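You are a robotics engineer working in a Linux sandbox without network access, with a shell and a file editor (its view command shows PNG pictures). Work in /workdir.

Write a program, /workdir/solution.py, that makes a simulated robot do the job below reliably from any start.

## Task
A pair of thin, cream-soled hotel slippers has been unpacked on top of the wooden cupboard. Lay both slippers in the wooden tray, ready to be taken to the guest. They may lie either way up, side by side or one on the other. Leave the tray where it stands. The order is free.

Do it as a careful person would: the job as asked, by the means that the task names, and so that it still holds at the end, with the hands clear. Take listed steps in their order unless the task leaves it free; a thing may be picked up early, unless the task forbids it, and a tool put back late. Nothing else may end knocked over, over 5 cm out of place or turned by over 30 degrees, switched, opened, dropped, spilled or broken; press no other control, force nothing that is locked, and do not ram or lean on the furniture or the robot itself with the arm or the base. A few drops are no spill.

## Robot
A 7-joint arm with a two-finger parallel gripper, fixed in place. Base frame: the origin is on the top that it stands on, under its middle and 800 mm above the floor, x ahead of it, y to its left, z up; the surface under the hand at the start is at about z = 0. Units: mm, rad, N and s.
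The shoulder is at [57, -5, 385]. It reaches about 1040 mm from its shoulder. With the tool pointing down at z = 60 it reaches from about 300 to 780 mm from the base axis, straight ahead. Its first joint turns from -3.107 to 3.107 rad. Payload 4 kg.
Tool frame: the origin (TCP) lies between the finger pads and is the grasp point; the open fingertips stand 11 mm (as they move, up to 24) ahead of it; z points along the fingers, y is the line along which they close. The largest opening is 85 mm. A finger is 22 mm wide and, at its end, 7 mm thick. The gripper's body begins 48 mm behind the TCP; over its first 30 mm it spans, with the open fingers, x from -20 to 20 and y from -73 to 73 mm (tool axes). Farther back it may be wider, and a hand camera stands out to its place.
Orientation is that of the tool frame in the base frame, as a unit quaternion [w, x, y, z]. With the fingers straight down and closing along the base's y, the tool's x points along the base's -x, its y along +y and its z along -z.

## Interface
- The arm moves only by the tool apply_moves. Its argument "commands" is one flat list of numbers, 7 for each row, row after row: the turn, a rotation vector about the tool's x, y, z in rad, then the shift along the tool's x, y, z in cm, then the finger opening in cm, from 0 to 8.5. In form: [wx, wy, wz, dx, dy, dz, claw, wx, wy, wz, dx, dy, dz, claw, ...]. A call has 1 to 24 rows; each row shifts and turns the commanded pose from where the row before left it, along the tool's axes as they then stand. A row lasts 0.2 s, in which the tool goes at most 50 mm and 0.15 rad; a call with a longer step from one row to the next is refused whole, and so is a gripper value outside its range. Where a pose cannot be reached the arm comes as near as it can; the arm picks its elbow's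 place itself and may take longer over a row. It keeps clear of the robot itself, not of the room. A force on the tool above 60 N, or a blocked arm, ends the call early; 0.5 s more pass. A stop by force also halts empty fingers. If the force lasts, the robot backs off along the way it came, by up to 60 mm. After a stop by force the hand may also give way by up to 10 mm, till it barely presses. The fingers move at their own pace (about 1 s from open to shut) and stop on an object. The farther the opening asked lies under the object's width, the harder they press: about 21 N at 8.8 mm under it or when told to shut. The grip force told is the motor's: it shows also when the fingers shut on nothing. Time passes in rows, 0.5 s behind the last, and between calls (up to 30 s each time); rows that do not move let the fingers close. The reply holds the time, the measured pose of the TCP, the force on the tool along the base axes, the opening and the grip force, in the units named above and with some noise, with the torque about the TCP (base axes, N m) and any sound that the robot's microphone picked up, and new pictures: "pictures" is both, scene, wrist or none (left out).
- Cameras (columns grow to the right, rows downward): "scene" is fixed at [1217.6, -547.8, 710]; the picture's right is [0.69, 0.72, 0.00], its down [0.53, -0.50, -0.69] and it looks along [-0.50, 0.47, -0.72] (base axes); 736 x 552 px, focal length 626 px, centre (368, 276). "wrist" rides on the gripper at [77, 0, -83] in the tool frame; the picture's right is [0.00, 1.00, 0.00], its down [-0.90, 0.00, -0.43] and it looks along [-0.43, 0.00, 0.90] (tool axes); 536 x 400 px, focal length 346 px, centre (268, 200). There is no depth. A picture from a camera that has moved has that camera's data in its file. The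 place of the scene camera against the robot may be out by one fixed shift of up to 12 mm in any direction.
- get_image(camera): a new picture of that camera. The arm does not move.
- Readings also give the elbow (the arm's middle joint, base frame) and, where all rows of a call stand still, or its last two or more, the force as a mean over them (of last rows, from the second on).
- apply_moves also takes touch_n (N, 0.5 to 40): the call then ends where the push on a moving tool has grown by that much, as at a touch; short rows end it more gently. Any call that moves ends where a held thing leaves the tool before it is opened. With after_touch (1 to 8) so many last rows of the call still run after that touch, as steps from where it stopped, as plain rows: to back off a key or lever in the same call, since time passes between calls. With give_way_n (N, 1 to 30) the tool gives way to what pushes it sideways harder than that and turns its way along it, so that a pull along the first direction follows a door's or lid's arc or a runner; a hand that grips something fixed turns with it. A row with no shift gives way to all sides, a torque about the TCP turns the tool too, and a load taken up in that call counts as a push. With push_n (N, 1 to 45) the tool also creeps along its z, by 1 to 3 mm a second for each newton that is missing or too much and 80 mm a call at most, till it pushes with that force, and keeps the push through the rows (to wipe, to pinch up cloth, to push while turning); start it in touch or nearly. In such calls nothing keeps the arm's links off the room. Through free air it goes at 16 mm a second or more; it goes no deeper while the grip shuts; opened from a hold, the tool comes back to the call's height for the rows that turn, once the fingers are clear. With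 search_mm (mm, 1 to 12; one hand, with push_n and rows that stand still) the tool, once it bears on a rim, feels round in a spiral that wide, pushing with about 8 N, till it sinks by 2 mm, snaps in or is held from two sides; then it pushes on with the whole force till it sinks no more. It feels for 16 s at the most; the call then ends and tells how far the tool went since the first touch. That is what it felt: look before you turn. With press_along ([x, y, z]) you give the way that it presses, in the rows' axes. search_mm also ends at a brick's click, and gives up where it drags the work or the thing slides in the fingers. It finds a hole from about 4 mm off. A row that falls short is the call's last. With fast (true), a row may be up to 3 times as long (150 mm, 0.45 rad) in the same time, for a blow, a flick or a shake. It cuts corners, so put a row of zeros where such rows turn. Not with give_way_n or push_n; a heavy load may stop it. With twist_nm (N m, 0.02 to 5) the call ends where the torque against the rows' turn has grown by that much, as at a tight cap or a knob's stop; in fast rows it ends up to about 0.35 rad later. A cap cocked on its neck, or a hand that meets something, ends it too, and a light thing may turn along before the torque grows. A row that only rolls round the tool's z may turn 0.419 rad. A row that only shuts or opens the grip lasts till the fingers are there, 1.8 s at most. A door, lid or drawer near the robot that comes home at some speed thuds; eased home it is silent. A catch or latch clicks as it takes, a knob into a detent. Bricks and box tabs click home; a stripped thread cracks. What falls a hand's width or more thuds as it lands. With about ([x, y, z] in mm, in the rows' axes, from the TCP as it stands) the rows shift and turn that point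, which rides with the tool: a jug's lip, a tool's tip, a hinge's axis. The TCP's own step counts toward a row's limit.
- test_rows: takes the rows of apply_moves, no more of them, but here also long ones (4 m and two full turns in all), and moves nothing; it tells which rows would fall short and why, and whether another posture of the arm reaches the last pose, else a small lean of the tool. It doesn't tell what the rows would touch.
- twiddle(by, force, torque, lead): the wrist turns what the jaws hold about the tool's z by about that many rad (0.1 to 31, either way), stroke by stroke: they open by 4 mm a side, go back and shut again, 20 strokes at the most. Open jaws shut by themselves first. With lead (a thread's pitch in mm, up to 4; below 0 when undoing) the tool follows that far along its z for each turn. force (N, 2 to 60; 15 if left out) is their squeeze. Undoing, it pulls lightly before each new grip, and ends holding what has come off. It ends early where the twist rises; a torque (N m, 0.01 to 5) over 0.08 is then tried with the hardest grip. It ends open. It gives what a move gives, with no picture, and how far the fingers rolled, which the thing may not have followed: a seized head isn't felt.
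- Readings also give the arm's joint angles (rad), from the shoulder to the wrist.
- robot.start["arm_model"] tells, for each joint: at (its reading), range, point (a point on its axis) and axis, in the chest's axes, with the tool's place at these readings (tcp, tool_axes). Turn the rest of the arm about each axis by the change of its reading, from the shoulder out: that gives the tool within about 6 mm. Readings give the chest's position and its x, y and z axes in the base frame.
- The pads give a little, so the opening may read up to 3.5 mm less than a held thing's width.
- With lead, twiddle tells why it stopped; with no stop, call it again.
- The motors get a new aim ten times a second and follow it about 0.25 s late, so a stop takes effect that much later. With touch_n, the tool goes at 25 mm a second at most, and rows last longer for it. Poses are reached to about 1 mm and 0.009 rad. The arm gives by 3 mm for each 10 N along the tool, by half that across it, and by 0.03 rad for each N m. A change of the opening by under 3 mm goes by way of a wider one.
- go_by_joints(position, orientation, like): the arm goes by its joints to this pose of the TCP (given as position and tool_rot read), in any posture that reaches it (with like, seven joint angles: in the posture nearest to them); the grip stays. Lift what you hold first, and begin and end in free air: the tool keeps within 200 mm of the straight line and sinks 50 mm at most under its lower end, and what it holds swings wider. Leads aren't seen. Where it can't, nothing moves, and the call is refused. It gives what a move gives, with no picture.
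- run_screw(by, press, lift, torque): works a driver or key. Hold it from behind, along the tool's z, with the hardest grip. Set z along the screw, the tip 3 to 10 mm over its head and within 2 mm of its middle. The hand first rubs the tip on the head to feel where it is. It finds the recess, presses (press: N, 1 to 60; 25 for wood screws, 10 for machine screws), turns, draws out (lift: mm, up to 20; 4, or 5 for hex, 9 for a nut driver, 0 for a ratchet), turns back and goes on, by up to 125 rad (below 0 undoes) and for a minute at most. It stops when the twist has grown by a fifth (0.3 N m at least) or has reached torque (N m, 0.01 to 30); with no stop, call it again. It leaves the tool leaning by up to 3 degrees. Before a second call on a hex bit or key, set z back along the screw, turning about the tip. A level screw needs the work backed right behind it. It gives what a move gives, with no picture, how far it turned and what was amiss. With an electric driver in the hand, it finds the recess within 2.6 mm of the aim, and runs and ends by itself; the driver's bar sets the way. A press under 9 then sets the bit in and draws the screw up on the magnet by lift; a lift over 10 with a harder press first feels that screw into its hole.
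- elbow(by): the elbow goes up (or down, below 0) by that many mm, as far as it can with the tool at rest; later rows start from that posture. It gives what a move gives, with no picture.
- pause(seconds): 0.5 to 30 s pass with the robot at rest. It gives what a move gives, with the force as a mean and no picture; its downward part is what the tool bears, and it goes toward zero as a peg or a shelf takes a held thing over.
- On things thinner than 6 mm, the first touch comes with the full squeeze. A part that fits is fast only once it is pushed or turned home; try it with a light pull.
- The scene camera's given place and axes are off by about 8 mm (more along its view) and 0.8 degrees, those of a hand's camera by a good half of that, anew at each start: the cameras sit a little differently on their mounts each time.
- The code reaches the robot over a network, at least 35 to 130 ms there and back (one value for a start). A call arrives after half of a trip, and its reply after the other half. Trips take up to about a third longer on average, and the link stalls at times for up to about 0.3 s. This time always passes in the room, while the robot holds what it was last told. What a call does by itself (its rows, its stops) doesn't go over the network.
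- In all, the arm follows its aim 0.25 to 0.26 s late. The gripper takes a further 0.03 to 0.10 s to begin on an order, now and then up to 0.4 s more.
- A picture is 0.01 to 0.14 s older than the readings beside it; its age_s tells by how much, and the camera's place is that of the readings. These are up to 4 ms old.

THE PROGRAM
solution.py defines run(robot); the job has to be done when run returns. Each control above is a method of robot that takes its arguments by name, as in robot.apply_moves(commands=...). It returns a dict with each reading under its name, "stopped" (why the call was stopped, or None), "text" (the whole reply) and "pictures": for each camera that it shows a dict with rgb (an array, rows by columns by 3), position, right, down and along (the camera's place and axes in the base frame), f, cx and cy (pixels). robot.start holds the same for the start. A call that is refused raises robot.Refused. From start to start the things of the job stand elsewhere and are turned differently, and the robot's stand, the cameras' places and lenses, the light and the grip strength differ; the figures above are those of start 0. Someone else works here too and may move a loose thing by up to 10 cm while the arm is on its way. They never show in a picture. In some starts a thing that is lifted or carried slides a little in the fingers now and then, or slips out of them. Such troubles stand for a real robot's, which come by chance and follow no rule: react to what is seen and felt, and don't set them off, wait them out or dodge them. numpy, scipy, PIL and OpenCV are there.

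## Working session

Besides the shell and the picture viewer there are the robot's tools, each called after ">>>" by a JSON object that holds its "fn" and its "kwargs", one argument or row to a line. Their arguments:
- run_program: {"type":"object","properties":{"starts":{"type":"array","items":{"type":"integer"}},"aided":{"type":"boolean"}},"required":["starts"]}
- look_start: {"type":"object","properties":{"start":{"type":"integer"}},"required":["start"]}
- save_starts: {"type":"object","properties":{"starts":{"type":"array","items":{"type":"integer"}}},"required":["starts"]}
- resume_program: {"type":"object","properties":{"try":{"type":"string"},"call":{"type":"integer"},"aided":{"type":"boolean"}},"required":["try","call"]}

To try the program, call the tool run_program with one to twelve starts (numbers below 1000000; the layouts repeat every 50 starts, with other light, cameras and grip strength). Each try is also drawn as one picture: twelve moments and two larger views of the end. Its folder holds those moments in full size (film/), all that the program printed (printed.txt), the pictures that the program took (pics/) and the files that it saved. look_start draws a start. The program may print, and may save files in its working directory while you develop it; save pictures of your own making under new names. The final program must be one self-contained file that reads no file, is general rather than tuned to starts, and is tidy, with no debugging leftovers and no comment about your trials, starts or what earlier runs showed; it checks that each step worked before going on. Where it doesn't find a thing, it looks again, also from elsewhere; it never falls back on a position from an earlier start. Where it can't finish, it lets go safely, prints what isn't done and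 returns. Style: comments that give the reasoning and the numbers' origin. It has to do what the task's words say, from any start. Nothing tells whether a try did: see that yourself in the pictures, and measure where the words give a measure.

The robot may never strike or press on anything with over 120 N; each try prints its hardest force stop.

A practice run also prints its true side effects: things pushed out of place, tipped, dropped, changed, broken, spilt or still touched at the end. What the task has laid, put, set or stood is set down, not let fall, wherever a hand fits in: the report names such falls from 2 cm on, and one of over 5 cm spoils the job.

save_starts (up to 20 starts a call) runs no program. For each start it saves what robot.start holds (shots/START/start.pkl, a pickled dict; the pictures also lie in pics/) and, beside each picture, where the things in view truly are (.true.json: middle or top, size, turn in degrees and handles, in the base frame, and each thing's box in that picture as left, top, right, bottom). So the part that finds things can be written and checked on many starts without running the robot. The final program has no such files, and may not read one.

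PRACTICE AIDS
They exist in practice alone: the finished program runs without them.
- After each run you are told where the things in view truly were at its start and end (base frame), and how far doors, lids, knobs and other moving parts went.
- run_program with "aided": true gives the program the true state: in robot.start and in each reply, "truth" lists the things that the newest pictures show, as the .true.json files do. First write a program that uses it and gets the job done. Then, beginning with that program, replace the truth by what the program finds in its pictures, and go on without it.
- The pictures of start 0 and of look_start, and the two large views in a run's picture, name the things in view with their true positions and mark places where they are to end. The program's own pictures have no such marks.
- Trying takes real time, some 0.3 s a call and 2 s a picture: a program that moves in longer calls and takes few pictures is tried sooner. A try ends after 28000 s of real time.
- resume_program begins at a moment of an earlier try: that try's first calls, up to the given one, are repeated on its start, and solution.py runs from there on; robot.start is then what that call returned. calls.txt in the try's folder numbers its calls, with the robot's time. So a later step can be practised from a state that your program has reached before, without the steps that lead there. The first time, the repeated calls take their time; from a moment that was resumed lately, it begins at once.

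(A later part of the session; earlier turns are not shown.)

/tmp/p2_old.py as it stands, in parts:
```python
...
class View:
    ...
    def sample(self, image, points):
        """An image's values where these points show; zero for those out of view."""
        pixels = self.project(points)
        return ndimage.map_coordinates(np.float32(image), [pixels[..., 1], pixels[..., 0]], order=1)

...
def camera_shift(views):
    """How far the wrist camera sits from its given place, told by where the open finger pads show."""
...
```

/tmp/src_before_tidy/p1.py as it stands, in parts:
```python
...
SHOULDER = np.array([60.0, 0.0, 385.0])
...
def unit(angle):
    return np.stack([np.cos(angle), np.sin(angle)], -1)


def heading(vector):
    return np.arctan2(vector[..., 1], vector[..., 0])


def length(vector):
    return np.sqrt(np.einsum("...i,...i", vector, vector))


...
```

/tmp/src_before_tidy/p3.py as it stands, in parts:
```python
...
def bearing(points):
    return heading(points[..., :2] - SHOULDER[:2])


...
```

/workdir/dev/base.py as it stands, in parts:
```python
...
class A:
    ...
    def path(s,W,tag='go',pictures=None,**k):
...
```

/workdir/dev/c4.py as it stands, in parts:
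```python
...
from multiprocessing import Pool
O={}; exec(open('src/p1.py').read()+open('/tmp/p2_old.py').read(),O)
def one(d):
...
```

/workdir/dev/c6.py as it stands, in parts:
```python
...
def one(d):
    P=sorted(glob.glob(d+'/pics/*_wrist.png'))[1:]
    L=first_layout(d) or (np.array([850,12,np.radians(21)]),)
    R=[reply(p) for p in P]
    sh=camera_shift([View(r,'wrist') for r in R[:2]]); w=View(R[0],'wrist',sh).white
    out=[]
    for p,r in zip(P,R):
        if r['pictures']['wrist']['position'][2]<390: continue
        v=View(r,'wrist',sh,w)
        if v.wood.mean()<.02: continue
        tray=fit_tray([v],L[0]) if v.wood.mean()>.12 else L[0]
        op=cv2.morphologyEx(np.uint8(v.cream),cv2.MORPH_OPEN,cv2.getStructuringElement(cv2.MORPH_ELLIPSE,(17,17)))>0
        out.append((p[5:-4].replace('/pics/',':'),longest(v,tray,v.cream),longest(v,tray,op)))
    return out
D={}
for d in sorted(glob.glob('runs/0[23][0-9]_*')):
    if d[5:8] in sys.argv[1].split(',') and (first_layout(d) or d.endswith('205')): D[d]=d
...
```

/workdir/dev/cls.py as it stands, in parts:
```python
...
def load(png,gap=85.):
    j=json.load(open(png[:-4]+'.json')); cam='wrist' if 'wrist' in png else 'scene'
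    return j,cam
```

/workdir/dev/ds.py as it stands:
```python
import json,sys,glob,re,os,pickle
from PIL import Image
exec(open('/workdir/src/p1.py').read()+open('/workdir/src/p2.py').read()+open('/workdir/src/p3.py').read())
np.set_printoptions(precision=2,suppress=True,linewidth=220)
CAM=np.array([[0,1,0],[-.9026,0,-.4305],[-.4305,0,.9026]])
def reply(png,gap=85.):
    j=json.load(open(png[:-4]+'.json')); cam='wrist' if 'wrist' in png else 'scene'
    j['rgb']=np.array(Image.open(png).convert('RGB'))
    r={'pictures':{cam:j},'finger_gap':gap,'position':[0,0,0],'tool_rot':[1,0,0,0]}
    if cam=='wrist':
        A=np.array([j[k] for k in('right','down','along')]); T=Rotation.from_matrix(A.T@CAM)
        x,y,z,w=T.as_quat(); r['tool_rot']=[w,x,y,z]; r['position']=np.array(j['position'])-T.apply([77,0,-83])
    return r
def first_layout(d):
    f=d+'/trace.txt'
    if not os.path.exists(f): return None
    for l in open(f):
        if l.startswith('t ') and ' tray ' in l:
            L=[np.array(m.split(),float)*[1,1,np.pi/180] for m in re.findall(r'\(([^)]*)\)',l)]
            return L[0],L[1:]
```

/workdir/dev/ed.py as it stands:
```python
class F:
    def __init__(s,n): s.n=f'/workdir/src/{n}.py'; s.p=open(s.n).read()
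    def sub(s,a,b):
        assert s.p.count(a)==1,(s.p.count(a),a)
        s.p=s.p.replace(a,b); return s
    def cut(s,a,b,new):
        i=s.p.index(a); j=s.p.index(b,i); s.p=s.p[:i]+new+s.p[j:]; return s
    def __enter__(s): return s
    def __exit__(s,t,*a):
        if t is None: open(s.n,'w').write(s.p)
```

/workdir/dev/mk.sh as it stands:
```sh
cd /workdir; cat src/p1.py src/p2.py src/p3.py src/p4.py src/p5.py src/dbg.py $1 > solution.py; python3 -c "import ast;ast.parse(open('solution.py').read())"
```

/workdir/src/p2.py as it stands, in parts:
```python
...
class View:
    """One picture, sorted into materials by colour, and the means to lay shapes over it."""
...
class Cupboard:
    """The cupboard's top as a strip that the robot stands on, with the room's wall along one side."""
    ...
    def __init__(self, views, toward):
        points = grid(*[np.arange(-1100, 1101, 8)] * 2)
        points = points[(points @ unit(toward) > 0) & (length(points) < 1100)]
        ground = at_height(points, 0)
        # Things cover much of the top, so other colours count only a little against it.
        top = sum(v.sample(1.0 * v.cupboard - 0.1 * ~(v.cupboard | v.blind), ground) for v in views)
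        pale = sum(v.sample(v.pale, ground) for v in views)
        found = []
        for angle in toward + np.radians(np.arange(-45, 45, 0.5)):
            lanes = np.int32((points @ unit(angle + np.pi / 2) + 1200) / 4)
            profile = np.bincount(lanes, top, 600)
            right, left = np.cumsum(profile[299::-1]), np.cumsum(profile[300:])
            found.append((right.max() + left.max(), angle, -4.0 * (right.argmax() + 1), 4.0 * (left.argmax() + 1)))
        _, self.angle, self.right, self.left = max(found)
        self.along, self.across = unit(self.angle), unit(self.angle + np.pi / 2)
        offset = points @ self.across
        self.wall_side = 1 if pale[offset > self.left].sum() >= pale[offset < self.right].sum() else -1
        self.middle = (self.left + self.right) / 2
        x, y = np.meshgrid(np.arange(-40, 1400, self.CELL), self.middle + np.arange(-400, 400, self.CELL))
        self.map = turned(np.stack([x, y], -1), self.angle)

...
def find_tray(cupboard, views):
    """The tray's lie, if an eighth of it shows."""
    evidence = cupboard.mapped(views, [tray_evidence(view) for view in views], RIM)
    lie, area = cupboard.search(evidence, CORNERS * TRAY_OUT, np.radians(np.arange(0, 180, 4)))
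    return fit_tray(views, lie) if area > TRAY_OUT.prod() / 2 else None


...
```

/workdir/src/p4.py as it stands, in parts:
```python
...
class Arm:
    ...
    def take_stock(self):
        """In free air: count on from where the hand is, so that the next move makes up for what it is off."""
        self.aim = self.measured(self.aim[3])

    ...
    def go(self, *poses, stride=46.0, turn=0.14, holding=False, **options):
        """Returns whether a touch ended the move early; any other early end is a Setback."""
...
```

```bash
cd /workdir && cat runs/041_*/trace.txt | cut -c1-150
```

```text
start [ 2.3 -0.8  1.7  1.7  0.8  1.4  2.4] [497.8  -4.6 340.6   3.1   0.   -0. ]
down [ 1.8 -0.1  2.3  1.5  0.1  1.6 -0. ] [ 366.8 -167.6  490.1   -0.5    0.     0. ] 6.6
   std [-0.4  0.1  0.1  1.5 -0.   1.6  0. ] 13.2 stray 25.0 None t: 13.2|position: [366.7, -167.8, 490.1]|tool_rot: [-0.002, 0.969, -0.248, 0.002]|con
   shoulder [-0.3  0.1  0.2  1.5 -0.   1.6  0. ] 20.9 stray 1.0 None t: 20.9|position: [366.8, -168.0, 490.0]|tool_rot: [-0.002, 0.969, -0.248, 0.004]
   std [-0.5  0.1  0.   1.5 -0.   1.6  0. ] 22.2 stray 1.0 None t: 22.2|position: [366.8, -168.1, 490.0]|tool_rot: [-0.002, 0.969, -0.248, 0.003]|cont
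 REFUSED it found no way there; nothing moved
   wrist refused it found no way there; nothing moved
   std [-0.5  0.1  0.   1.5 -0.   1.6  0. ] 23.0 stray 1.0 None t: 23.0|position: [366.8, -168.0, 490.1]|tool_rot: [-0.002, 0.969, -0.248, 0.003]|cont
level [-0.5  0.1  0.1  1.5 -0.   0.3  0. ] [ 628.  -311.5  717.8   -0.5    1.1   -0.6] 25.8
   std [-0.5  0.1  0.1  1.5 -0.   0.3  0. ] 26.6 stray 1.0 None t: 26.6|position: [628.0, -311.4, 717.6]|tool_rot: [0.15, 0.772, -0.198, 0.586]|contac
   shoulder [-0.4  0.1  0.1  1.5 -0.1  0.3  0.1] 34.2 stray 1.0 None t: 34.2|position: [628.2, -311.7, 717.4]|tool_rot: [0.15, 0.771, -0.199, 0.586]|c
   std [-0.5  0.1  0.   1.5 -0.   0.3  0. ] 35.3 stray 2.0 None t: 35.3|position: [628.0, -311.9, 717.6]|tool_rot: [0.151, 0.771, -0.199, 0.586]|conta
   wrist [-0.1  0.1  0.4  1.5  2.9 -0.3 -3. ] 44.8 stray 79.0 None t: 44.8|position: [627.7, -311.9, 717.1]|tool_rot: [0.149, 0.77, -0.2, 0.587]|conta
   std [-0.5  0.1  0.   1.5 -0.   0.3  0. ] 54.2 stray 77.0 None t: 54.2|position: [627.8, -311.9, 717.2]|tool_rot: [0.15, 0.77, -0.199, 0.587]|contac
start [ 2.3 -0.9  1.5  1.7  0.9  1.5  2.3] [497.1  11.3 340.2   3.1   0.    0. ]
down [ 1.6 -0.1  2.1  1.5  0.1  1.5 -0.1] [ 366.7 -168.   488.8   -0.5    0.    -0. ] 6.8
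   std [-0.5  0.1  0.   1.5  0.   1.5  0. ] 13.1 stray 26.0 None t: 13.1|position: [367.0, -168.2, 488.8]|tool_rot: [0.002, 0.969, -0.249, 0.003]|cont
   shoulder [-0.2  0.1  0.4  1.5 -0.   1.5  0. ] 20.8 stray 1.0 None t: 20.8|position: [367.1, -167.9, 488.7]|tool_rot: [0.001, 0.968, -0.249, 0.003]|
   std [-0.4  0.1  0.1  1.5 -0.   1.5  0. ] 22.5 stray 1.0 None t: 22.5|position: [367.2, -168.0, 488.7]|tool_rot: [0.001, 0.968, -0.249, 0.003]|conta
 REFUSED it found no way there; nothing moved
   wrist refused it found no way there; nothing moved
   std [-0.4  0.1  0.1  1.5 -0.   1.5  0. ] 23.3 stray 1.0 None t: 23.3|position: [367.1, -167.9, 488.8]|tool_rot: [0.001, 0.968, -0.249, 0.003]|conta
level [-0.4  0.1  0.1  1.5 -0.1  0.3  0.1] [ 628.8 -311.2  716.6   -0.5    1.1   -0.6] 26.1
   std [-0.4  0.1  0.1  1.5 -0.1  0.3  0.1] 26.9 stray 1.0 None t: 26.9|position: [628.9, -311.2, 716.7]|tool_rot: [0.15, 0.771, -0.196, 0.586]|contac
   shoulder [-0.3  0.1  0.3  1.5 -0.1  0.3  0.1] 34.5 stray 1.0 None t: 34.5|position: [629.0, -311.1, 716.6]|tool_rot: [0.151, 0.772, -0.198, 0.586]|
   std [-0.5  0.1 -0.   1.5  0.   0.3  0. ] 35.9 stray 1.0 None t: 35.9|position: [628.7, -311.6, 716.7]|tool_rot: [0.151, 0.772, -0.198, 0.586]|conta
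   wrist [-0.1  0.1  0.4  1.5  2.9 -0.3 -3. ] 45.3 stray 78.0 None t: 45.3|position: [628.6, -311.6, 716.5]|tool_rot: [0.151, 0.77, -0.198, 0.588]|con
   std [-0.6  0.1 -0.1  1.5  0.   0.2 -0. ] 54.8 stray 76.0 None t: 54.8|position: [628.8, -311.5, 716.7]|tool_rot: [0.151, 0.77, -0.198, 0.588]|conta
```

```bash
cd /workdir && python3 - <<'E'
import sys; sys.path.insert(0,'dev')
from ed import F
with F('p4') as f:
    f.sub('''    def ready_elbow(self, poses, cupboard):
''','''    def take_postures(self, postures):
        """Through these postures with the tool staying where it is, as far as the robot finds a way."""
        with contextlib.suppress(self.robot.Refused):
            for posture in postures:
                self.reply = self.robot.go_by_joints(position=self.reply["position"], orientation=self.reply["tool_rot"],
                                                     like=list(map(float, posture)))
                self.take_stock()

    def ready_shoulder(self, toward):
        """A shoulder that is turned round and bent backward works at its limits. It turns over with the arm upright."""
        if np.cos(self.reply["joint angles"][0] - bearing(self.aim)) < 0:
            upright = np.r_[SHOULDER[:2] + 350 * unit(toward), 490, toward, 0, 0]
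            self.go(upright, upright)
            self.take_postures([(toward, 0.1, 0, 1.5, 0, 1.55, 0)])

    def ready_elbow(self, poses, cupboard):
''')
    f.cut('''        with contextlib.suppress(self.robot.Refused):
            for posture in best[::-2]''','''        best and trace''','''        self.take_postures(best[::-2][::-1])
''')
with F('p5') as f:
    f.sub('''        # That camera places the wall only to some 40 mm, so the first moves keep well off it.
''','''        # That camera places the wall only to some 40 mm, so the first moves keep well off it.
        self.arm.ready_shoulder(self.cupboard.angle - 0.5 * self.cupboard.wall_side)
''')
E
sh dev/mk.sh; cat > dev/ext.py <<'E'
exec(open('dev/ds.py').read())
R=[]
for f in sorted(glob.glob('shots/*/start.pkl')):
    n=int(f.split('/')[1]); s=pickle.load(open(f,'rb'))
    sc=View(s,'scene'); w=View(s,'wrist')
    c=Cupboard([sc],heading(sc.eye-sc.axes[2]*sc.eye[2]/sc.axes[2,2])); t=find_tray(c,[sc])
    T=json.load(open(f'shots/{n}/pics/000_scene.true.json'))['things']; tt=[x for x in T if 'tea' in x['name']]
    err=-1 if t is None or not tt else length(t[:2]-tt[0]['top'][:2])
    raw=np.float32(s['pictures']['wrist']['rgb']); noise=np.median(np.abs(raw-cv2.GaussianBlur(raw,(0,0),1))[w.cupboard])/np.median(raw[w.cupboard])
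    l=np.log(sc.rgb[sc.pale&sc.cream]+2); spread=np.ptp(np.percentile(l[:,1]-l[:,0],[5,95]))
    R.append((n,w.white[0],w.white[1],np.median(raw[w.cream][:,1]),np.median(raw[w.cupboard][:,2]),noise*10,spread,err,(raw[w.cream].max(1)>250).mean(),np.degrees(c.angle),c.left,c.wall_side))
R=np.array(R); print(len(R))
for k,name in enumerate('n wa wb bright dark noise spread trayerr clipped angle left side'.split()):
    if k: o=np.argsort(R[:,k]); print('%-8s'%name,*['%d:%.2f'%(R[i,0],R[i,k]) for i in o[:4]],'... %.2f ...'%np.median(R[:,k]),*['%d:%.2f'%(R[i,0],R[i,k]) for i in o[-4:]])
E
```

```text
(no output)
```

>>> {"fn": "save_starts", "kwargs": {
  "starts": [2039,2040,2041,2042,2043,2044,2045,2046,2047,2048,2049,2050,2051,2052,2053,2054,2055,2056,2057,2058]
}}

```text
shots/2039: start.pkl, pics/000_scene.true.json, pics/000_wrist.true.json
shots/2040: start.pkl, pics/000_scene.true.json, pics/000_wrist.true.json
shots/2041: start.pkl, pics/000_scene.true.json, pics/000_wrist.true.json
shots/2042: start.pkl, pics/000_scene.true.json, pics/000_wrist.true.json
shots/2043: start.pkl, pics/000_scene.true.json, pics/000_wrist.true.json
shots/2044: start.pkl, pics/000_scene.true.json, pics/000_wrist.true.json
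shots/2045: start.pkl, pics/000_scene.true.json, pics/000_wrist.true.json
shots/2046: start.pkl, pics/000_scene.true.json, pics/000_wrist.true.json
shots/2047: start.pkl, pics/000_scene.true.json, pics/000_wrist.true.json
shots/2048: start.pkl, pics/000_scene.true.json, pics/000_wrist.true.json
shots/2049: start.pkl, pics/000_scene.true.json, pics/000_wrist.true.json
shots/2050: start.pkl, pics/000_scene.true.json, pics/000_wrist.true.json
shots/2051: start.pkl, pics/000_scene.true.json, pics/000_wrist.true.json
shots/2052: start.pkl, pics/000_scene.true.json, pics/000_wrist.true.json
shots/2053: start.pkl, pics/000_scene.true.json, pics/000_wrist.true.json
shots/2054: start.pkl, pics/000_scene.true.json, pics/000_wrist.true.json
shots/2055: start.pkl, pics/000_scene.true.json, pics/000_wrist.true.json
shots/2056: start.pkl, pics/000_scene.true.json, pics/000_wrist.true.json
shots/2057: start.pkl, pics/000_scene.true.json, pics/000_wrist.true.json
shots/2058: start.pkl, pics/000_scene.true.json, pics/000_wrist.true.json
```

>>> {"fn": "save_starts", "kwargs": {
  "starts": [2059,2060,2061,2062,2063,2064,2065,2066,2067,2068,2069,2070,2071,2072,2073,2074,2075,2076,2077,2078]
}}

```text
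shots/2059: start.pkl, pics/000_scene.true.json, pics/000_wrist.true.json
shots/2060: start.pkl, pics/000_scene.true.json, pics/000_wrist.true.json
shots/2061: start.pkl, pics/000_scene.true.json, pics/000_wrist.true.json
shots/2062: start.pkl, pics/000_scene.true.json, pics/000_wrist.true.json
shots/2063: start.pkl, pics/000_scene.true.json, pics/000_wrist.true.json
shots/2064: start.pkl, pics/000_scene.true.json, pics/000_wrist.true.json
shots/2065: start.pkl, pics/000_scene.true.json, pics/000_wrist.true.json
shots/2066: start.pkl, pics/000_scene.true.json, pics/000_wrist.true.json
shots/2067: start.pkl, pics/000_scene.true.json, pics/000_wrist.true.json
shots/2068: start.pkl, pics/000_scene.true.json, pics/000_wrist.true.json
shots/2069: start.pkl, pics/000_scene.true.json, pics/000_wrist.true.json
shots/2070: start.pkl, pics/000_scene.true.json, pics/000_wrist.true.json
shots/2071: start.pkl, pics/000_scene.true.json, pics/000_wrist.true.json
shots/2072: start.pkl, pics/000_scene.true.json, pics/000_wrist.true.json
shots/2073: start.pkl, pics/000_scene.true.json, pics/000_wrist.true.json
shots/2074: start.pkl, pics/000_scene.true.json, pics/000_wrist.true.json
shots/2075: start.pkl, pics/000_scene.true.json, pics/000_wrist.true.json
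shots/2076: start.pkl, pics/000_scene.true.json, pics/000_wrist.true.json
shots/2077: start.pkl, pics/000_scene.true.json, pics/000_wrist.true.json
shots/2078: start.pkl, pics/000_scene.true.json, pics/000_wrist.true.json
```

>>> {"fn": "save_starts", "kwargs": {
  "starts": [2079,2080,2081,2082,2083,2084,2085,2086,2087,2088,2089,2090,2091,2092,2093,2094,2095,2096,2097,2098]
}}

```text
shots/2079: start.pkl, pics/000_scene.true.json, pics/000_wrist.true.json
shots/2080: start.pkl, pics/000_scene.true.json, pics/000_wrist.true.json
shots/2081: start.pkl, pics/000_scene.true.json, pics/000_wrist.true.json
shots/2082: start.pkl, pics/000_scene.true.json, pics/000_wrist.true.json
shots/2083: start.pkl, pics/000_scene.true.json, pics/000_wrist.true.json
shots/2084: start.pkl, pics/000_scene.true.json, pics/000_wrist.true.json
shots/2085: start.pkl, pics/000_scene.true.json, pics/000_wrist.true.json
shots/2086: start.pkl, pics/000_scene.true.json, pics/000_wrist.true.json
shots/2087: start.pkl, pics/000_scene.true.json, pics/000_wrist.true.json
shots/2088: start.pkl, pics/000_scene.true.json, pics/000_wrist.true.json
shots/2089: start.pkl, pics/000_scene.true.json, pics/000_wrist.true.json
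shots/2090: start.pkl, pics/000_scene.true.json, pics/000_wrist.true.json
shots/2091: start.pkl, pics/000_scene.true.json, pics/000_wrist.true.json
shots/2092: start.pkl, pics/000_scene.true.json, pics/000_wrist.true.json
shots/2093: start.pkl, pics/000_scene.true.json, pics/000_wrist.true.json
shots/2094: start.pkl, pics/000_scene.true.json, pics/000_wrist.true.json
shots/2095: start.pkl, pics/000_scene.true.json, pics/000_wrist.true.json
shots/2096: start.pkl, pics/000_scene.true.json, pics/000_wrist.true.json
shots/2097: start.pkl, pics/000_scene.true.json, pics/000_wrist.true.json
shots/2098: start.pkl, pics/000_scene.true.json, pics/000_wrist.true.json
```

>>> {"fn": "save_starts", "kwargs": {
  "starts": [2099,2100,2101,2102,2103,2104,2105,2106,2107,2108,2109,2110,2111,2112,2113,2114,2115,2116,2117,2118]
}}

```text
shots/2099: start.pkl, pics/000_scene.true.json, pics/000_wrist.true.json
shots/2100: start.pkl, pics/000_scene.true.json, pics/000_wrist.true.json
shots/2101: start.pkl, pics/000_scene.true.json, pics/000_wrist.true.json
shots/2102: start.pkl, pics/000_scene.true.json, pics/000_wrist.true.json
shots/2103: start.pkl, pics/000_scene.true.json, pics/000_wrist.true.json
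shots/2104: start.pkl, pics/000_scene.true.json, pics/000_wrist.true.json
shots/2105: start.pkl, pics/000_scene.true.json, pics/000_wrist.true.json
shots/2106: start.pkl, pics/000_scene.true.json, pics/000_wrist.true.json
shots/2107: start.pkl, pics/000_scene.true.json, pics/000_wrist.true.json
shots/2108: start.pkl, pics/000_scene.true.json, pics/000_wrist.true.json
shots/2109: start.pkl, pics/000_scene.true.json, pics/000_wrist.true.json
shots/2110: start.pkl, pics/000_scene.true.json, pics/000_wrist.true.json
shots/2111: start.pkl, pics/000_scene.true.json, pics/000_wrist.true.json
shots/2112: start.pkl, pics/000_scene.true.json, pics/000_wrist.true.json
shots/2113: start.pkl, pics/000_scene.true.json, pics/000_wrist.true.json
shots/2114: start.pkl, pics/000_scene.true.json, pics/000_wrist.true.json
shots/2115: start.pkl, pics/000_scene.true.json, pics/000_wrist.true.json
shots/2116: start.pkl, pics/000_scene.true.json, pics/000_wrist.true.json
shots/2117: start.pkl, pics/000_scene.true.json, pics/000_wrist.true.json
shots/2118: start.pkl, pics/000_scene.true.json, pics/000_wrist.true.json
```

```bash
cd /workdir && python3 dev/ext.py; python3 - <<'E'
import pickle,glob,numpy as np
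for f in sorted(glob.glob('shots/*/start.pkl')):
    s=pickle.load(open(f,'rb')); q=s['joint angles']
    if q[1]<0.1 or q[5]<0.3 or abs(s['elbow'][1])>180 or s['position'][1]>180: print(f,q,s['position'],s['elbow'])
E
```

```text
170
wa       2016:-0.31 6:-0.30 2030:-0.29 45:-0.29 ... -0.04 ... 2025:0.06 43:0.07 22:0.07 24:0.08
wb       28:-0.68 2036:-0.68 36:-0.67 2116:-0.67 ... -0.18 ... 1:-0.08 21:-0.08 2001:-0.07 43:-0.07
bright   2097:62.00 45:62.00 2029:64.00 30:65.00 ... 123.50 ... 2044:177.00 2062:177.00 2017:180.00 24:205.00
dark     2010:1.00 2016:1.00 2097:2.00 45:12.00 ... 35.00 ... 2017:52.00 2040:54.00 24:58.00 2021:61.00
noise    2058:0.10 2062:0.10 37:0.10 2017:0.10 ... 0.15 ... 45:0.57 2097:0.91 2010:1.71 2016:1.78
spread   40:0.03 37:0.03 2102:0.03 24:0.03 ... 0.05 ... 2059:0.12 2003:0.13 48:0.14 2024:0.16
trayerr  2:1.83 2026:2.07 32:2.12 2115:2.25 ... 13.50 ... 2089:30.92 8:31.13 2018:31.51 2081:38.60
clipped  1:0.00 1000:0.00 12:0.00 11:0.00 ... 0.00 ... 2027:0.01 2026:0.02 2048:0.02 47:0.02
angle    2021:-6.69 2034:-2.08 2013:-1.52 2078:-1.34 ... 0.11 ... 2010:31.28 2074:88.44 24:89.46 2024:91.46
left     20:164.00 2010:196.00 2017:208.00 2050:212.00 ... 276.00 ... 6:316.00 10:320.00 27:320.00 2021:328.00
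side     2010:-1.00 0:1.00 10:1.00 1:1.00 ... 1.00 ... 6:1.00 7:1.00 8:1.00 9:1.00
shots/1/start.pkl [0.099, 0.593, -0.567, 1.513, 0.339, 1.133, 2.409] [500.0, 212.4, 294.6] [291.0, 18.0, 734.2]
shots/1000/start.pkl [2.293, -0.792, 1.665, 1.653, 0.796, 1.445, 2.426] [497.8, -4.6, 340.6] [264.9, -211.1, 685.8]
shots/16/start.pkl [0.663, 0.859, 1.447, 1.538, -0.853, 1.499, -2.34] [542.6, -31.2, 317.7] [319.4, 189.6, 655.5]
shots/2001/start.pkl [0.25, 0.379, -0.426, 1.951, 0.204, 0.853, 2.358] [374.0, 204.5, 261.6] [209.5, 30.5, 775.8]
shots/2004/start.pkl [0.119, 0.374, -0.532, 1.962, 0.244, 0.869, 2.361] [376.9, 185.8, 266.4] [209.5, 12.8, 778.1]
shots/2005/start.pkl [-0.806, 0.698, -1.316, 1.689, 0.698, 1.316, 2.498] [477.7, -11.5, 326.5] [236.7, -202.5, 711.7]
shots/2012/start.pkl [0.721, 0.85, 1.459, 1.52, -0.845, 1.52, -2.403] [543.5, -4.3, 327.6] [307.1, 201.8, 657.2]
shots/2016/start.pkl [-0.557, 0.92, -1.066, 1.436, 0.819, 1.265, 2.555] [585.5, -12.1, 244.7] [335.8, -181.6, 646.0]
shots/2024/start.pkl [1.119, 0.44, -0.11, 1.796, 0.059, 0.909, 1.887] [213.8, 396.5, 263.6] [142.2, 156.1, 765.2]
shots/2032/start.pkl [0.613, 0.29, -0.155, 2.112, 0.065, 0.744, 2.332] [303.1, 223.1, 248.3] [161.6, 61.7, 788.2]
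shots/2035/start.pkl [0.087, 0.508, -0.571, 1.648, 0.304, 1.075, 2.395] [460.9, 204.5, 296.7] [262.7, 11.3, 750.7]
shots/2041/start.pkl [0.105, 0.394, -0.574, 1.765, 0.243, 1.052, 2.377] [411.7, 204.4, 310.7] [221.8, 12.4, 774.9]
shots/2042/start.pkl [0.382, 0.291, -0.316, 2.114, 0.131, 0.754, 2.36] [321.2, 195.6, 250.0] [172.4, 38.2, 791.1]
shots/2049/start.pkl [-0.686, 0.791, -1.248, 1.578, 0.766, 1.337, 2.482] [522.1, -2.5, 307.1] [282.8, -193.9, 685.1]
shots/2057/start.pkl [0.38, 0.138, -0.342, 1.932, 0.052, 1.08, 2.398] [313.5, 208.1, 344.6] [113.1, 13.5, 802.0]
shots/2060/start.pkl [0.112, 0.384, -0.564, 1.665, 0.22, 1.155, 2.409] [424.5, 208.8, 341.5] [212.1, 7.6, 775.7]
shots/2064/start.pkl [0.705, 0.848, 1.454, 1.52, -0.843, 1.517, -2.389] [543.1, -12.1, 326.9] [313.1, 195.0, 656.7]
shots/2065/start.pkl [0.333, 0.237, -0.374, 2.061, 0.113, 0.864, 2.372] [320.4, 197.3, 281.3] [156.8, 25.0, 795.1]
shots/2074/start.pkl [1.623, 0.567, -0.813, 1.859, 0.508, 0.935, 0.473] [-173.7, 333.3, 248.3] [55.9, 220.5, 743.8]
shots/2077/start.pkl [0.489, 0.138, -0.257, 1.937, 0.04, 1.072, 2.381] [307.6, 216.6, 342.1] [113.8, 21.5, 803.4]
shots/2079/start.pkl [2.285, -0.81, 1.642, 1.653, 0.813, 1.461, 2.417] [497.7, -8.4, 340.5] [264.0, -218.4, 680.3]
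shots/2087/start.pkl [0.237, 0.464, -0.429, 1.862, 0.246, 0.867, 2.354] [407.5, 213.1, 250.9] [243.0, 37.5, 761.4]
shots/2091/start.pkl [2.334, -0.922, 1.506, 1.653, 0.92, 1.574, 2.274] [497.5, 10.3, 340.5] [297.0, -230.7, 643.3]
shots/2092/start.pkl [0.182, 0.154, -0.497, 1.946, 0.084, 1.063, 2.426] [324.4, 190.4, 339.1] [121.5, 6.0, 802.0]
shots/2097/start.pkl [-0.614, 0.829, -1.143, 1.499, 0.768, 1.311, 2.534] [553.1, -6.0, 287.5] [305.5, -182.4, 676.2]
shots/21/start.pkl [0.281, 0.431, -0.405, 1.834, 0.209, 0.916, 2.361] [402.1, 223.1, 268.3] [230.3, 42.9, 769.9]
shots/2101/start.pkl [0.014, 0.559, -0.668, 1.435, 0.351, 1.269, 2.428] [502.9, 197.9, 342.9] [278.5, -5.0, 743.5]
shots/2106/start.pkl [0.262, 0.26, -0.405, 2.086, 0.138, 0.82, 2.393] [327.9, 184.7, 269.2] [162.1, 20.3, 791.2]
shots/2112/start.pkl [2.334, -0.799, 1.655, 1.653, 0.805, 1.452, 2.377] [497.4, 12.9, 340.8] [275.4, -210.3, 681.2]
shots/2115/start.pkl [0.089, 0.593, -0.571, 1.513, 0.34, 1.134, 2.416] [501.8, 208.5, 294.9] [291.7, 16.1, 735.4]
shots/2118/start.pkl [-0.021, 0.435, -0.679, 1.676, 0.295, 1.136, 2.403] [440.6, 186.9, 328.2] [231.6, -10.6, 766.5]
shots/24/start.pkl [2.515, 0.368, 0.436, 1.817, -0.182, 0.995, 1.136] [-178.4, 331.5, 295.2] [-60.0, 94.0, 775.1]
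shots/3/start.pkl [0.155, 0.412, -0.508, 1.78, 0.232, 1.007, 2.389] [415.0, 206.3, 295.4] [224.4, 20.7, 772.0]
shots/31/start.pkl [0.084, 0.581, -0.607, 1.477, 0.344, 1.192, 2.398] [499.1, 215.6, 314.9] [284.8, 14.2, 737.2]
shots/35/start.pkl [0.15, 0.405, -0.522, 1.789, 0.234, 1.009, 2.377] [410.4, 207.5, 297.0] [223.2, 17.5, 775.1]
shots/40/start.pkl [0.15, 0.438, -0.489, 1.834, 0.251, 0.929, 2.389] [415.0, 198.1, 270.8] [235.3, 19.7, 767.7]
shots/46/start.pkl [0.07, 0.583, -0.613, 1.484, 0.349, 1.185, 2.405] [500.9, 210.1, 312.2] [291.8, 9.6, 740.5]
shots/8/start.pkl [0.34, 0.168, -0.377, 1.977, 0.073, 1.009, 2.391] [316.3, 203.6, 323.6] [127.1, 17.4, 801.0]
shots/9/start.pkl [0.044, 0.529, -0.579, 1.695, 0.332, 1.018, 2.403] [463.8, 188.1, 276.8] [266.8, 1.2, 750.7]
```

```bash
cd /workdir && cat > dev/c7.py <<'E'
exec(open('dev/ds.py').read())
def draw(v):
    im=np.uint8(255*(v.rgb/255)**.7).copy()
    for m,c in((v.cupboard,(255,0,0)),(v.wood,(0,255,0)),(v.pale,(0,160,255)),(v.cream,(255,255,255)),(v.blind,(0,0,120))): im[m]=im[m]*.6+np.array(c)*.4
    return im
T=[]
for n in sys.argv[1:]:
    s=pickle.load(open(f'shots/{n}/start.pkl','rb')); v=View(s,'scene'); print(n,np.array(v.white))
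    T.append(np.hstack([cv2.resize(x,(440,330),interpolation=cv2.INTER_AREA) for x in (s['pictures']['scene']['rgb'],draw(v),s['pictures']['wrist']['rgb'])]))
cv2.imwrite('m0.png',np.vstack(T)[:,:,::-1])
E
python3 dev/c7.py 2010 2021 2097 2024
```

```text
2010 [-0.05 -0.17]
2021 [ 0.03 -0.12]
2097 [-0.08 -0.15]
2024 [ 0.01 -0.09]
```

View /workdir/m0.png

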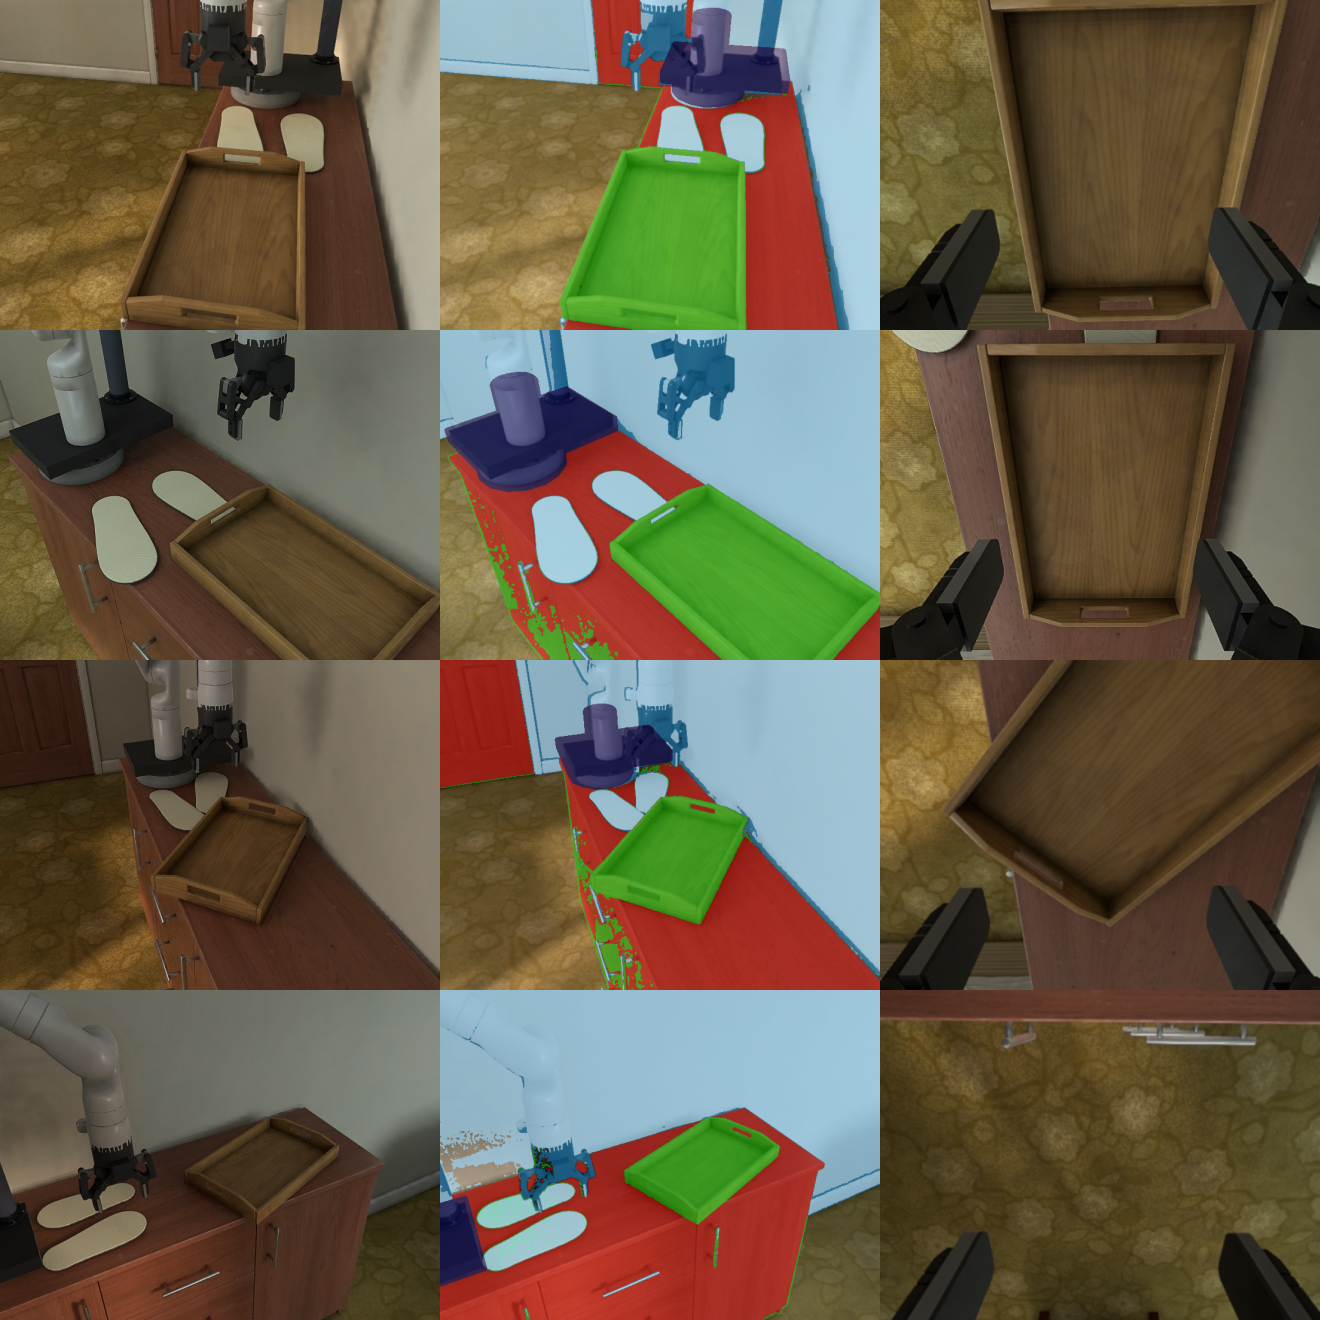

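```bash
cd /workdir && cat > dev/c8.py <<'E'
exec(open('dev/ds.py').read())
from multiprocessing import Pool
src=open('src/p2.py').read()
old="1.0 * v.cupboard - 0.1 * ~(v.cupboard | v.blind)"
V={'old':old}
for w,o in ((0,.1),(0,.3),(0,1),(.1,.3),(.3,1)): V[f'{w},{o}']=f"np.select([v.blind, v.cupboard, v.wood], [0, 1, {w}], -{o})"
C={}
for k,e in V.items():
    g=dict(globals()); exec(src.replace(old,e),g); C[k]=g['Cupboard']
def one(f):
    n=int(f.split('/')[1]); s=pickle.load(open(f,'rb')); sc=View(s,'scene')
    T=json.load(open(f'shots/{n}/pics/000_scene.true.json'))['things']
    out=[]
    for k in V:
        c=C[k]([sc],heading(sc.eye-sc.axes[2]*sc.eye[2]/sc.axes[2,2]))
        a=c.angle-(np.pi/2 if n%50==24 else 0)
        out.append((n,np.degrees(a),c.left+400*np.tan(a),c.wall_side))
    return out
R=np.array(Pool(2).map(one,sorted(glob.glob('shots/*/start.pkl'))))
for i,k in enumerate(V):
    r=R[:,i]; e=r[:,2]-np.where(np.median(R[:,:,2],1)>254,278,228)
    print(k,'angle',np.percentile(abs(r[:,1]),[50,90,99,100]),r[np.argsort(-abs(r[:,1]))[:3],0],'left',np.percentile(e,[0,1,10,50,90,99,100]),r[np.argsort(-abs(e))[:3],0],'side',(r[:,3]<0).sum())
E
time python3 dev/c8.py
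```

```text
old angle [ 0.45  1.26 17.46 31.28] [2010. 2053.   20.] left [-23.37 -22.28 -13.85   4.9   25.47  65.47 160.97] [2010. 2053.   20.] side 1
0,0.1 angle [ 0.43  1.16  5.85 21.26] [2053.   20. 2016.] left [-23.37 -22.28 -13.94   4.9   25.5   40.52 105.66] [2053.   20.    6.] side 0
0,0.3 angle [0.46 1.08 1.64 1.96] [2024.   10. 2034.] left [-23.87 -22.7  -15.12   3.38  21.64  37.48  39.08] [ 6.  8. 27.] side 0
0,1 angle [ 0.5   1.16  8.7  18.96] [2024. 2114. 2117.] left [-151.29  -61.22  -17.49    2.64   19.62   34.72   39.08] [2114. 2024.    6.] side 1
0.1,0.3 angle [0.48 1.02 2.02 2.38] [2042.   21. 2024.] left [-23.45 -22.28 -15.12   4.16  23.24  37.48  39.08] [ 6.  8. 27.] side 0
0.3,1 angle [0.52 1.12 1.97 4.42] [2117. 2000. 2024.] left [-24.89 -23.6  -15.18   3.19  21.21  34.72  39.08] [ 6.  8. 27.] side 0
real	1m53.717s
user	3m29.242s
sys	0m3.906s
```

```bash
cd /workdir && python3 - <<'E'
import sys; sys.path.insert(0,'dev')
from ed import F
with F('p2') as f:
    f.sub('''        # Things cover much of the top, so other colours count only a little against it.
        top = sum(v.sample(1.0 * v.cupboard - 0.1 * ~(v.cupboard | v.blind), ground) for v in views)
''','''        # The tray stands on the top but may jut out; pale things count little against it, as slippers and the arm hide it.
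        top = sum(v.sample(np.select([v.blind, v.cupboard, v.wood], [0, 1, 0.1], -0.3), ground) for v in views)
''')
E
cat > dev/c9.py <<'E'
exec(open('dev/ds.py').read())
from multiprocessing import Pool
O={}; exec(open('src/p1.py').read()+open('/tmp/p2_old.py').read(),O)
def one(d):
    n=int(d.split('start')[1]); R=[reply(p) for p in sorted(glob.glob(d+'/pics/*_wrist.png'))[1:3]]
    sh=camera_shift([View(r,'wrist') for r in R]); w=View(R[0],'wrist',sh).white; V=[View(r,'wrist',sh,w) for r in R]
    a=np.pi/2*(n%50==24)
    return [(n,np.degrees(c.angle-a),c.left+400*np.tan(c.angle-a),c.right+400*np.tan(c.angle-a),c.wall_side) for c in (O['Cupboard'](V,a+.003),Cupboard(V,a+.003))]
D={d.split('start')[1]:d for d in sorted(glob.glob('runs/0[23][0-9]_*')) if first_layout(d)}
R=np.array(Pool(2).map(one,list(D.values())))
for i in (0,1):
    r=R[:,i]; t=np.where(r[:,2]>254,278,228); P=[0,10,50,90,100]
    print(len(r),'angle',np.percentile(r[:,1],P),'left',np.percentile(r[:,2]-t,P),'right',np.percentile(r[:,3]-t+416,P),(r[:,4]<0).sum())
E
python3 dev/c9.py; sh dev/mk.sh
```

```text
97 angle [-1.33  0.17  0.17  0.67  0.67] left [-8.8  -0.8  -0.8   6.69 10.69] right [-9.31 -5.31 -2.8   3.2   5.2 ] 0
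97 angle [-0.83 -0.33  0.17  0.67  1.17] left [-8.8  -0.8  -0.8   5.71 13.71] right [-9.82 -6.29 -4.8   3.2   5.2 ] 0
```

>>> {"fn": "run_program", "kwargs": {
  "starts": [2024,2010,2053,2003,2059,2079,2091,1007,2012,2029,2044,205]
}}

```text
start 2024: the program ran to its end; ended at 192 s after 95 calls; force stops 0; side effects: none; picture: runs/046_start2024/film.png
truly, at the start (base frame, mm): grey-edged slipper middle [28.0, 362.0, 6.0]; tea tray top [-21.0, 897.0, 9.0], turned -70.0 degrees; grey-edged slipper middle [-119.0, 358.0, 6.0]
truly, at the end (base frame, mm): grey-edged slipper middle [-23.0, 902.0, 23.0]; tea tray top [-21.0, 897.0, 9.0], turned -70.0 degrees; grey-edged slipper middle [-48.0, 871.0, 15.0]
truly, parts that move: top amenity cupboard drawer slides from 0 (shut) to 308 (open) mm: 0 at the start, 0 to 0 on the way, 0 at the end; middle amenity cupboard drawer slides from 0 (shut) to 308 (open) mm: 0 at the start, 0 to 0 on the way, 0 at the end
Both slippers lie in the tray.

start 2010: the program ran to its end; ended at 136 s after 73 calls; force stops 0; side effects: none; picture: runs/046_start2010/film.png
truly, at the start (base frame, mm): grey-edged slipper middle [316.0, -40.0, 16.0]; tea tray top [651.0, -11.0, 12.0], turned -179.0 degrees; grey-edged slipper middle [268.0, 123.0, 6.0]; wooden tray middle [651.0, -11.0, 34.0], turned -179.0 degrees
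truly, at the end (base frame, mm): grey-edged slipper middle [704.0, -14.0, 22.0]; tea tray top [660.0, -8.0, 9.0], turned -179.0 degrees; grey-edged slipper middle [610.0, 10.0, 15.0]; wooden tray middle [660.0, -8.0, 31.0], turned -179.0 degrees
Both slippers lie in the tray.

start 2053: the program ran to its end; ended at 156 s after 76 calls; force stops 0; side effects: none; picture: runs/046_start2053/film.png
truly, at the start (base frame, mm): grey-edged slipper middle [362.0, -28.0, 6.0]; tea tray top [875.0, -11.0, 9.0], turned 169.0 degrees; grey-edged slipper middle [358.0, 119.0, 6.0]
truly, at the end (base frame, mm): grey-edged slipper middle [874.0, -20.0, 15.0]; tea tray top [875.0, -11.0, 9.0], turned 169.0 degrees; grey-edged slipper middle [876.0, 10.0, 23.0]
truly, parts that move: top amenity cupboard drawer slides from 0 (shut) to 308 (open) mm: 0 at the start, 0 to 0 on the way, 0 at the end; left amenity cupboard door turns from 0 (shut) to 108 (open) degrees: 0 at the start, 0 to 0 on the way, 0 at the end; middle amenity cupboard drawer slides from 0 (shut) to 308 (open) mm: 0 at the start, 0 to 0 on the way, 0 at the end
Both slippers lie in the tray.

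start 2003: the program ran to its end; ended at 164 s after 77 calls; force stops 0; side effects: none; picture: runs/046_start2003/film.png
truly, at the start (base frame, mm): grey-edged slipper middle [362.0, -28.0, 6.0]; tea tray top [875.0, -11.0, 9.0], turned 169.0 degrees; grey-edged slipper middle [358.0, 119.0, 6.0]; wooden tray middle [875.0, -11.0, 31.0], turned 169.0 degrees
truly, at the end (base frame, mm): grey-edged slipper middle [873.0, -27.0, 15.0]; tea tray top [875.0, -11.0, 9.0], turned 169.0 degrees; grey-edged slipper middle [879.0, 7.0, 23.0]
truly, parts that move: top amenity cupboard drawer slides from 0 (shut) to 308 (open) mm: 0 at the start, 0 to 0 on the way, 0 at the end; middle amenity cupboard drawer slides from 0 (shut) to 308 (open) mm: 0 at the start, 0 to 0 on the way, 0 at the end
Both slippers lie in the tray.

start 2059: the program ran to its end; ended at 148 s after 72 calls; force stops 0; side effects: none; picture: runs/046_start2059/film.png
truly, at the start (base frame, mm): grey-edged slipper middle [362.0, -28.0, 6.0]; tea tray top [643.0, 39.0, 9.0], turned -93.0 degrees; grey-edged slipper middle [355.0, 119.0, 6.0]
truly, at the end (base frame, mm): grey-edged slipper middle [658.0, 37.0, 22.0]; tea tray top [643.0, 39.0, 9.0], turned -93.0 degrees; grey-edged slipper middle [620.0, 87.0, 15.0]; wooden tray middle [643.0, 39.0, 31.0], turned -93.0 degrees
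truly, parts that move: top amenity cupboard drawer slides from 0 (shut) to 308 (open) mm: 0 at the start, 0 to 0 on the way, 0 at the end; middle amenity cupboard drawer slides from 0 (shut) to 308 (open) mm: 0 at the start, 0 to 0 on the way, 0 at the end; left amenity cupboard door turns from 0 (shut) to 108 (open) degrees: 0 at the start, 0 to 0 on the way, 0 at the end
Both slippers lie in the tray.

start 2079: the program ran to its end; ended at 269 s after 147 calls; force stops 0; side effects: none; picture: runs/046_start2079/film.png
truly, at the start (base frame, mm): grey-edged slipper middle [340.0, -5.0, 6.0]; tea tray top [642.0, -7.0, 13.0], turned 168.0 degrees; grey-edged slipper middle [280.0, 113.0, 6.0]; wooden tray middle [643.0, -7.0, 35.0], turned 168.0 degrees
truly, at the end (base frame, mm): grey-edged slipper middle [694.0, -2.0, 23.0]; tea tray top [640.0, -4.0, 9.0], turned 166.0 degrees; grey-edged slipper middle [593.0, 10.0, 15.0]; wooden tray middle [640.0, -4.0, 31.0], turned 166.0 degrees
truly, parts that move: top amenity cupboard drawer slides from 0 (shut) to 308 (open) mm: 0 at the start, 0 to 0 on the way, 0 at the end; left amenity cupboard door turns from 0 (shut) to 108 (open) degrees: 0 at the start, 0 to 0 on the way, 0 at the end; middle amenity cupboard drawer slides from 0 (shut) to 308 (open) mm: 0 at the start, 0 to 0 on the way, 0 at the end
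Both slippers lie in the tray.

start 2091: the program ran to its end; ended at 207 s after 97 calls; force stops 0; side effects: none; picture: runs/046_start2091/film.png
truly, at the start (base frame, mm): grey-edged slipper middle [362.0, -28.0, 6.0]; tea tray top [997.0, 35.0, 9.0], turned -49.0 degrees; grey-edged slipper middle [358.0, 119.0, 6.0]
truly, at the end (base frame, mm): grey-edged slipper middle [991.0, 44.0, 23.0]; tea tray top [997.0, 35.0, 9.0], turned -49.0 degrees; grey-edged slipper middle [965.0, 23.0, 15.0]
truly, parts that move: top amenity cupboard drawer slides from 0 (shut) to 308 (open) mm: 0 at the start, 0 to 0 on the way, 0 at the end; middle amenity cupboard drawer slides from 0 (shut) to 308 (open) mm: 0 at the start, 0 to 0 on the way, 0 at the end
Both slippers lie in the tray.

start 1007: the program ran to its end; ended at 139 s after 73 calls; force stops 0; side effects: none; picture: runs/046_start1007/film.png
truly, at the start (base frame, mm): grey-edged slipper middle [310.0, -27.0, 6.0]; tea tray top [630.0, 87.0, 9.0], turned -162.0 degrees; grey-edged slipper middle [221.0, 93.0, 6.0]; wooden tray middle [630.0, 87.0, 31.0], turned -162.0 degrees
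truly, at the end (base frame, mm): grey-edged slipper middle [674.0, 109.0, 23.0]; tea tray top [639.0, 90.0, 9.0], turned -162.0 degrees; grey-edged slipper middle [586.0, 100.0, 15.0]; wooden tray middle [639.0, 90.0, 31.0], turned -162.0 degrees
truly, parts that move: top amenity cupboard drawer slides from 0 (shut) to 308 (open) mm: 0 at the start, 0 to 0 on the way, 0 at the end; left amenity cupboard door turns from 0 (shut) to 108 (open) degrees: 0 at the start, 0 to 0 on the way, 0 at the end; middle amenity cupboard drawer slides from 0 (shut) to 308 (open) mm: 0 at the start, 0 to 0 on the way, 0 at the end
Both slippers lie in the tray.

start 2012: the program ran to its end; ended at 204 s after 98 calls; force stops 0; side effects: none; picture: runs/046_start2012/film.png
truly, at the start (base frame, mm): grey-edged slipper middle [362.0, -28.0, 6.0]; tea tray top [952.0, 40.0, 9.0], turned -5.0 degrees; grey-edged slipper middle [358.0, 119.0, 6.0]
truly, at the end (base frame, mm): grey-edged slipper middle [947.0, 34.0, 24.0]; tea tray top [952.0, 40.0, 9.0], turned -5.0 degrees; grey-edged slipper middle [946.0, 12.0, 15.0]
truly, parts that move: top amenity cupboard drawer slides from 0 (shut) to 308 (open) mm: 0 at the start, 0 to 0 on the way, 0 at the end
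Both slippers lie in the tray.

start 2029: the program ran to its end; ended at 274 s after 144 calls; force stops 0; side effects: none; picture: runs/046_start2029/film.png
truly, at the start (base frame, mm): grey-edged slipper middle [340.0, -5.0, 6.0]; tea tray top [642.0, -7.0, 13.0], turned 168.0 degrees; grey-edged slipper middle [280.0, 113.0, 6.0]; wooden tray middle [643.0, -7.0, 35.0], turned 168.0 degrees; top amenity cupboard drawer middle [550.0, 3.0, -170.0], slid to 0.0 (shut 0.0, open 308.0)
truly, at the end (base frame, mm): grey-edged slipper middle [684.0, 1.0, 23.0]; tea tray top [635.0, -5.0, 9.0], turned 169.0 degrees; grey-edged slipper middle [585.0, 12.0, 15.0]; wooden tray middle [635.0, -5.0, 31.0], turned 169.0 degrees
truly, parts that move: top amenity cupboard drawer slides from 0 (shut) to 308 (open) mm: 0 at the start, 0 to 0 on the way, 0 at the end
Both slippers lie in the tray.

start 2044: the program ran to its end; ended at 227 s after 130 calls; force stops 0; side effects: none; picture: runs/046_start2044/film.png
truly, at the start (base frame, mm): grey-edged slipper middle [343.0, -102.0, 6.0]; tea tray top [629.0, 37.0, 12.0], turned 157.0 degrees; grey-edged slipper middle [295.0, 62.0, 6.0]; wooden tray middle [630.0, 37.0, 34.0], turned 157.0 degrees
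truly, at the end (base frame, mm): grey-edged slipper middle [591.0, 43.0, 15.0]; tea tray top [621.0, 37.0, 9.0], turned 157.0 degrees; grey-edged slipper middle [633.0, 68.0, 23.0]; wooden tray middle [621.0, 37.0, 31.0], turned 157.0 degrees
truly, parts that move: top amenity cupboard drawer slides from 0 (shut) to 308 (open) mm: 0 at the start, 0 to 0 on the way, 0 at the end; left amenity cupboard door turns from 0 (shut) to 108 (open) degrees: 0 at the start, 0 to 0 on the way, 0 at the end
Both slippers lie in the tray.

start 205: the program ran to its end; ended at 161 s after 76 calls; force stops 0; side effects: none; picture: runs/046_start205/film.png
truly, at the start (base frame, mm): grey-edged slipper middle [312.0, -78.0, 6.0]; tea tray top [850.0, 12.0, 9.0], turned 21.0 degrees; grey-edged slipper middle [308.0, 69.0, 6.0]
truly, at the end (base frame, mm): grey-edged slipper middle [843.0, 27.0, 25.0]; tea tray top [850.0, 12.0, 9.0], turned 21.0 degrees; grey-edged slipper middle [845.0, 17.0, 15.0]
truly, parts that move: top amenity cupboard drawer slides from 0 (shut) to 308 (open) mm: 0 at the start, 0 to 0 on the way, 0 at the end; middle amenity cupboard drawer slides from 0 (shut) to 308 (open) mm: 0 at the start, 0 to 0 on the way, 0 at the end; left amenity cupboard door turns from 0 (shut) to 108 (open) degrees: 0 at the start, 0 to 0 on the way, 0 at the end
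Both slippers lie in the tray.
```

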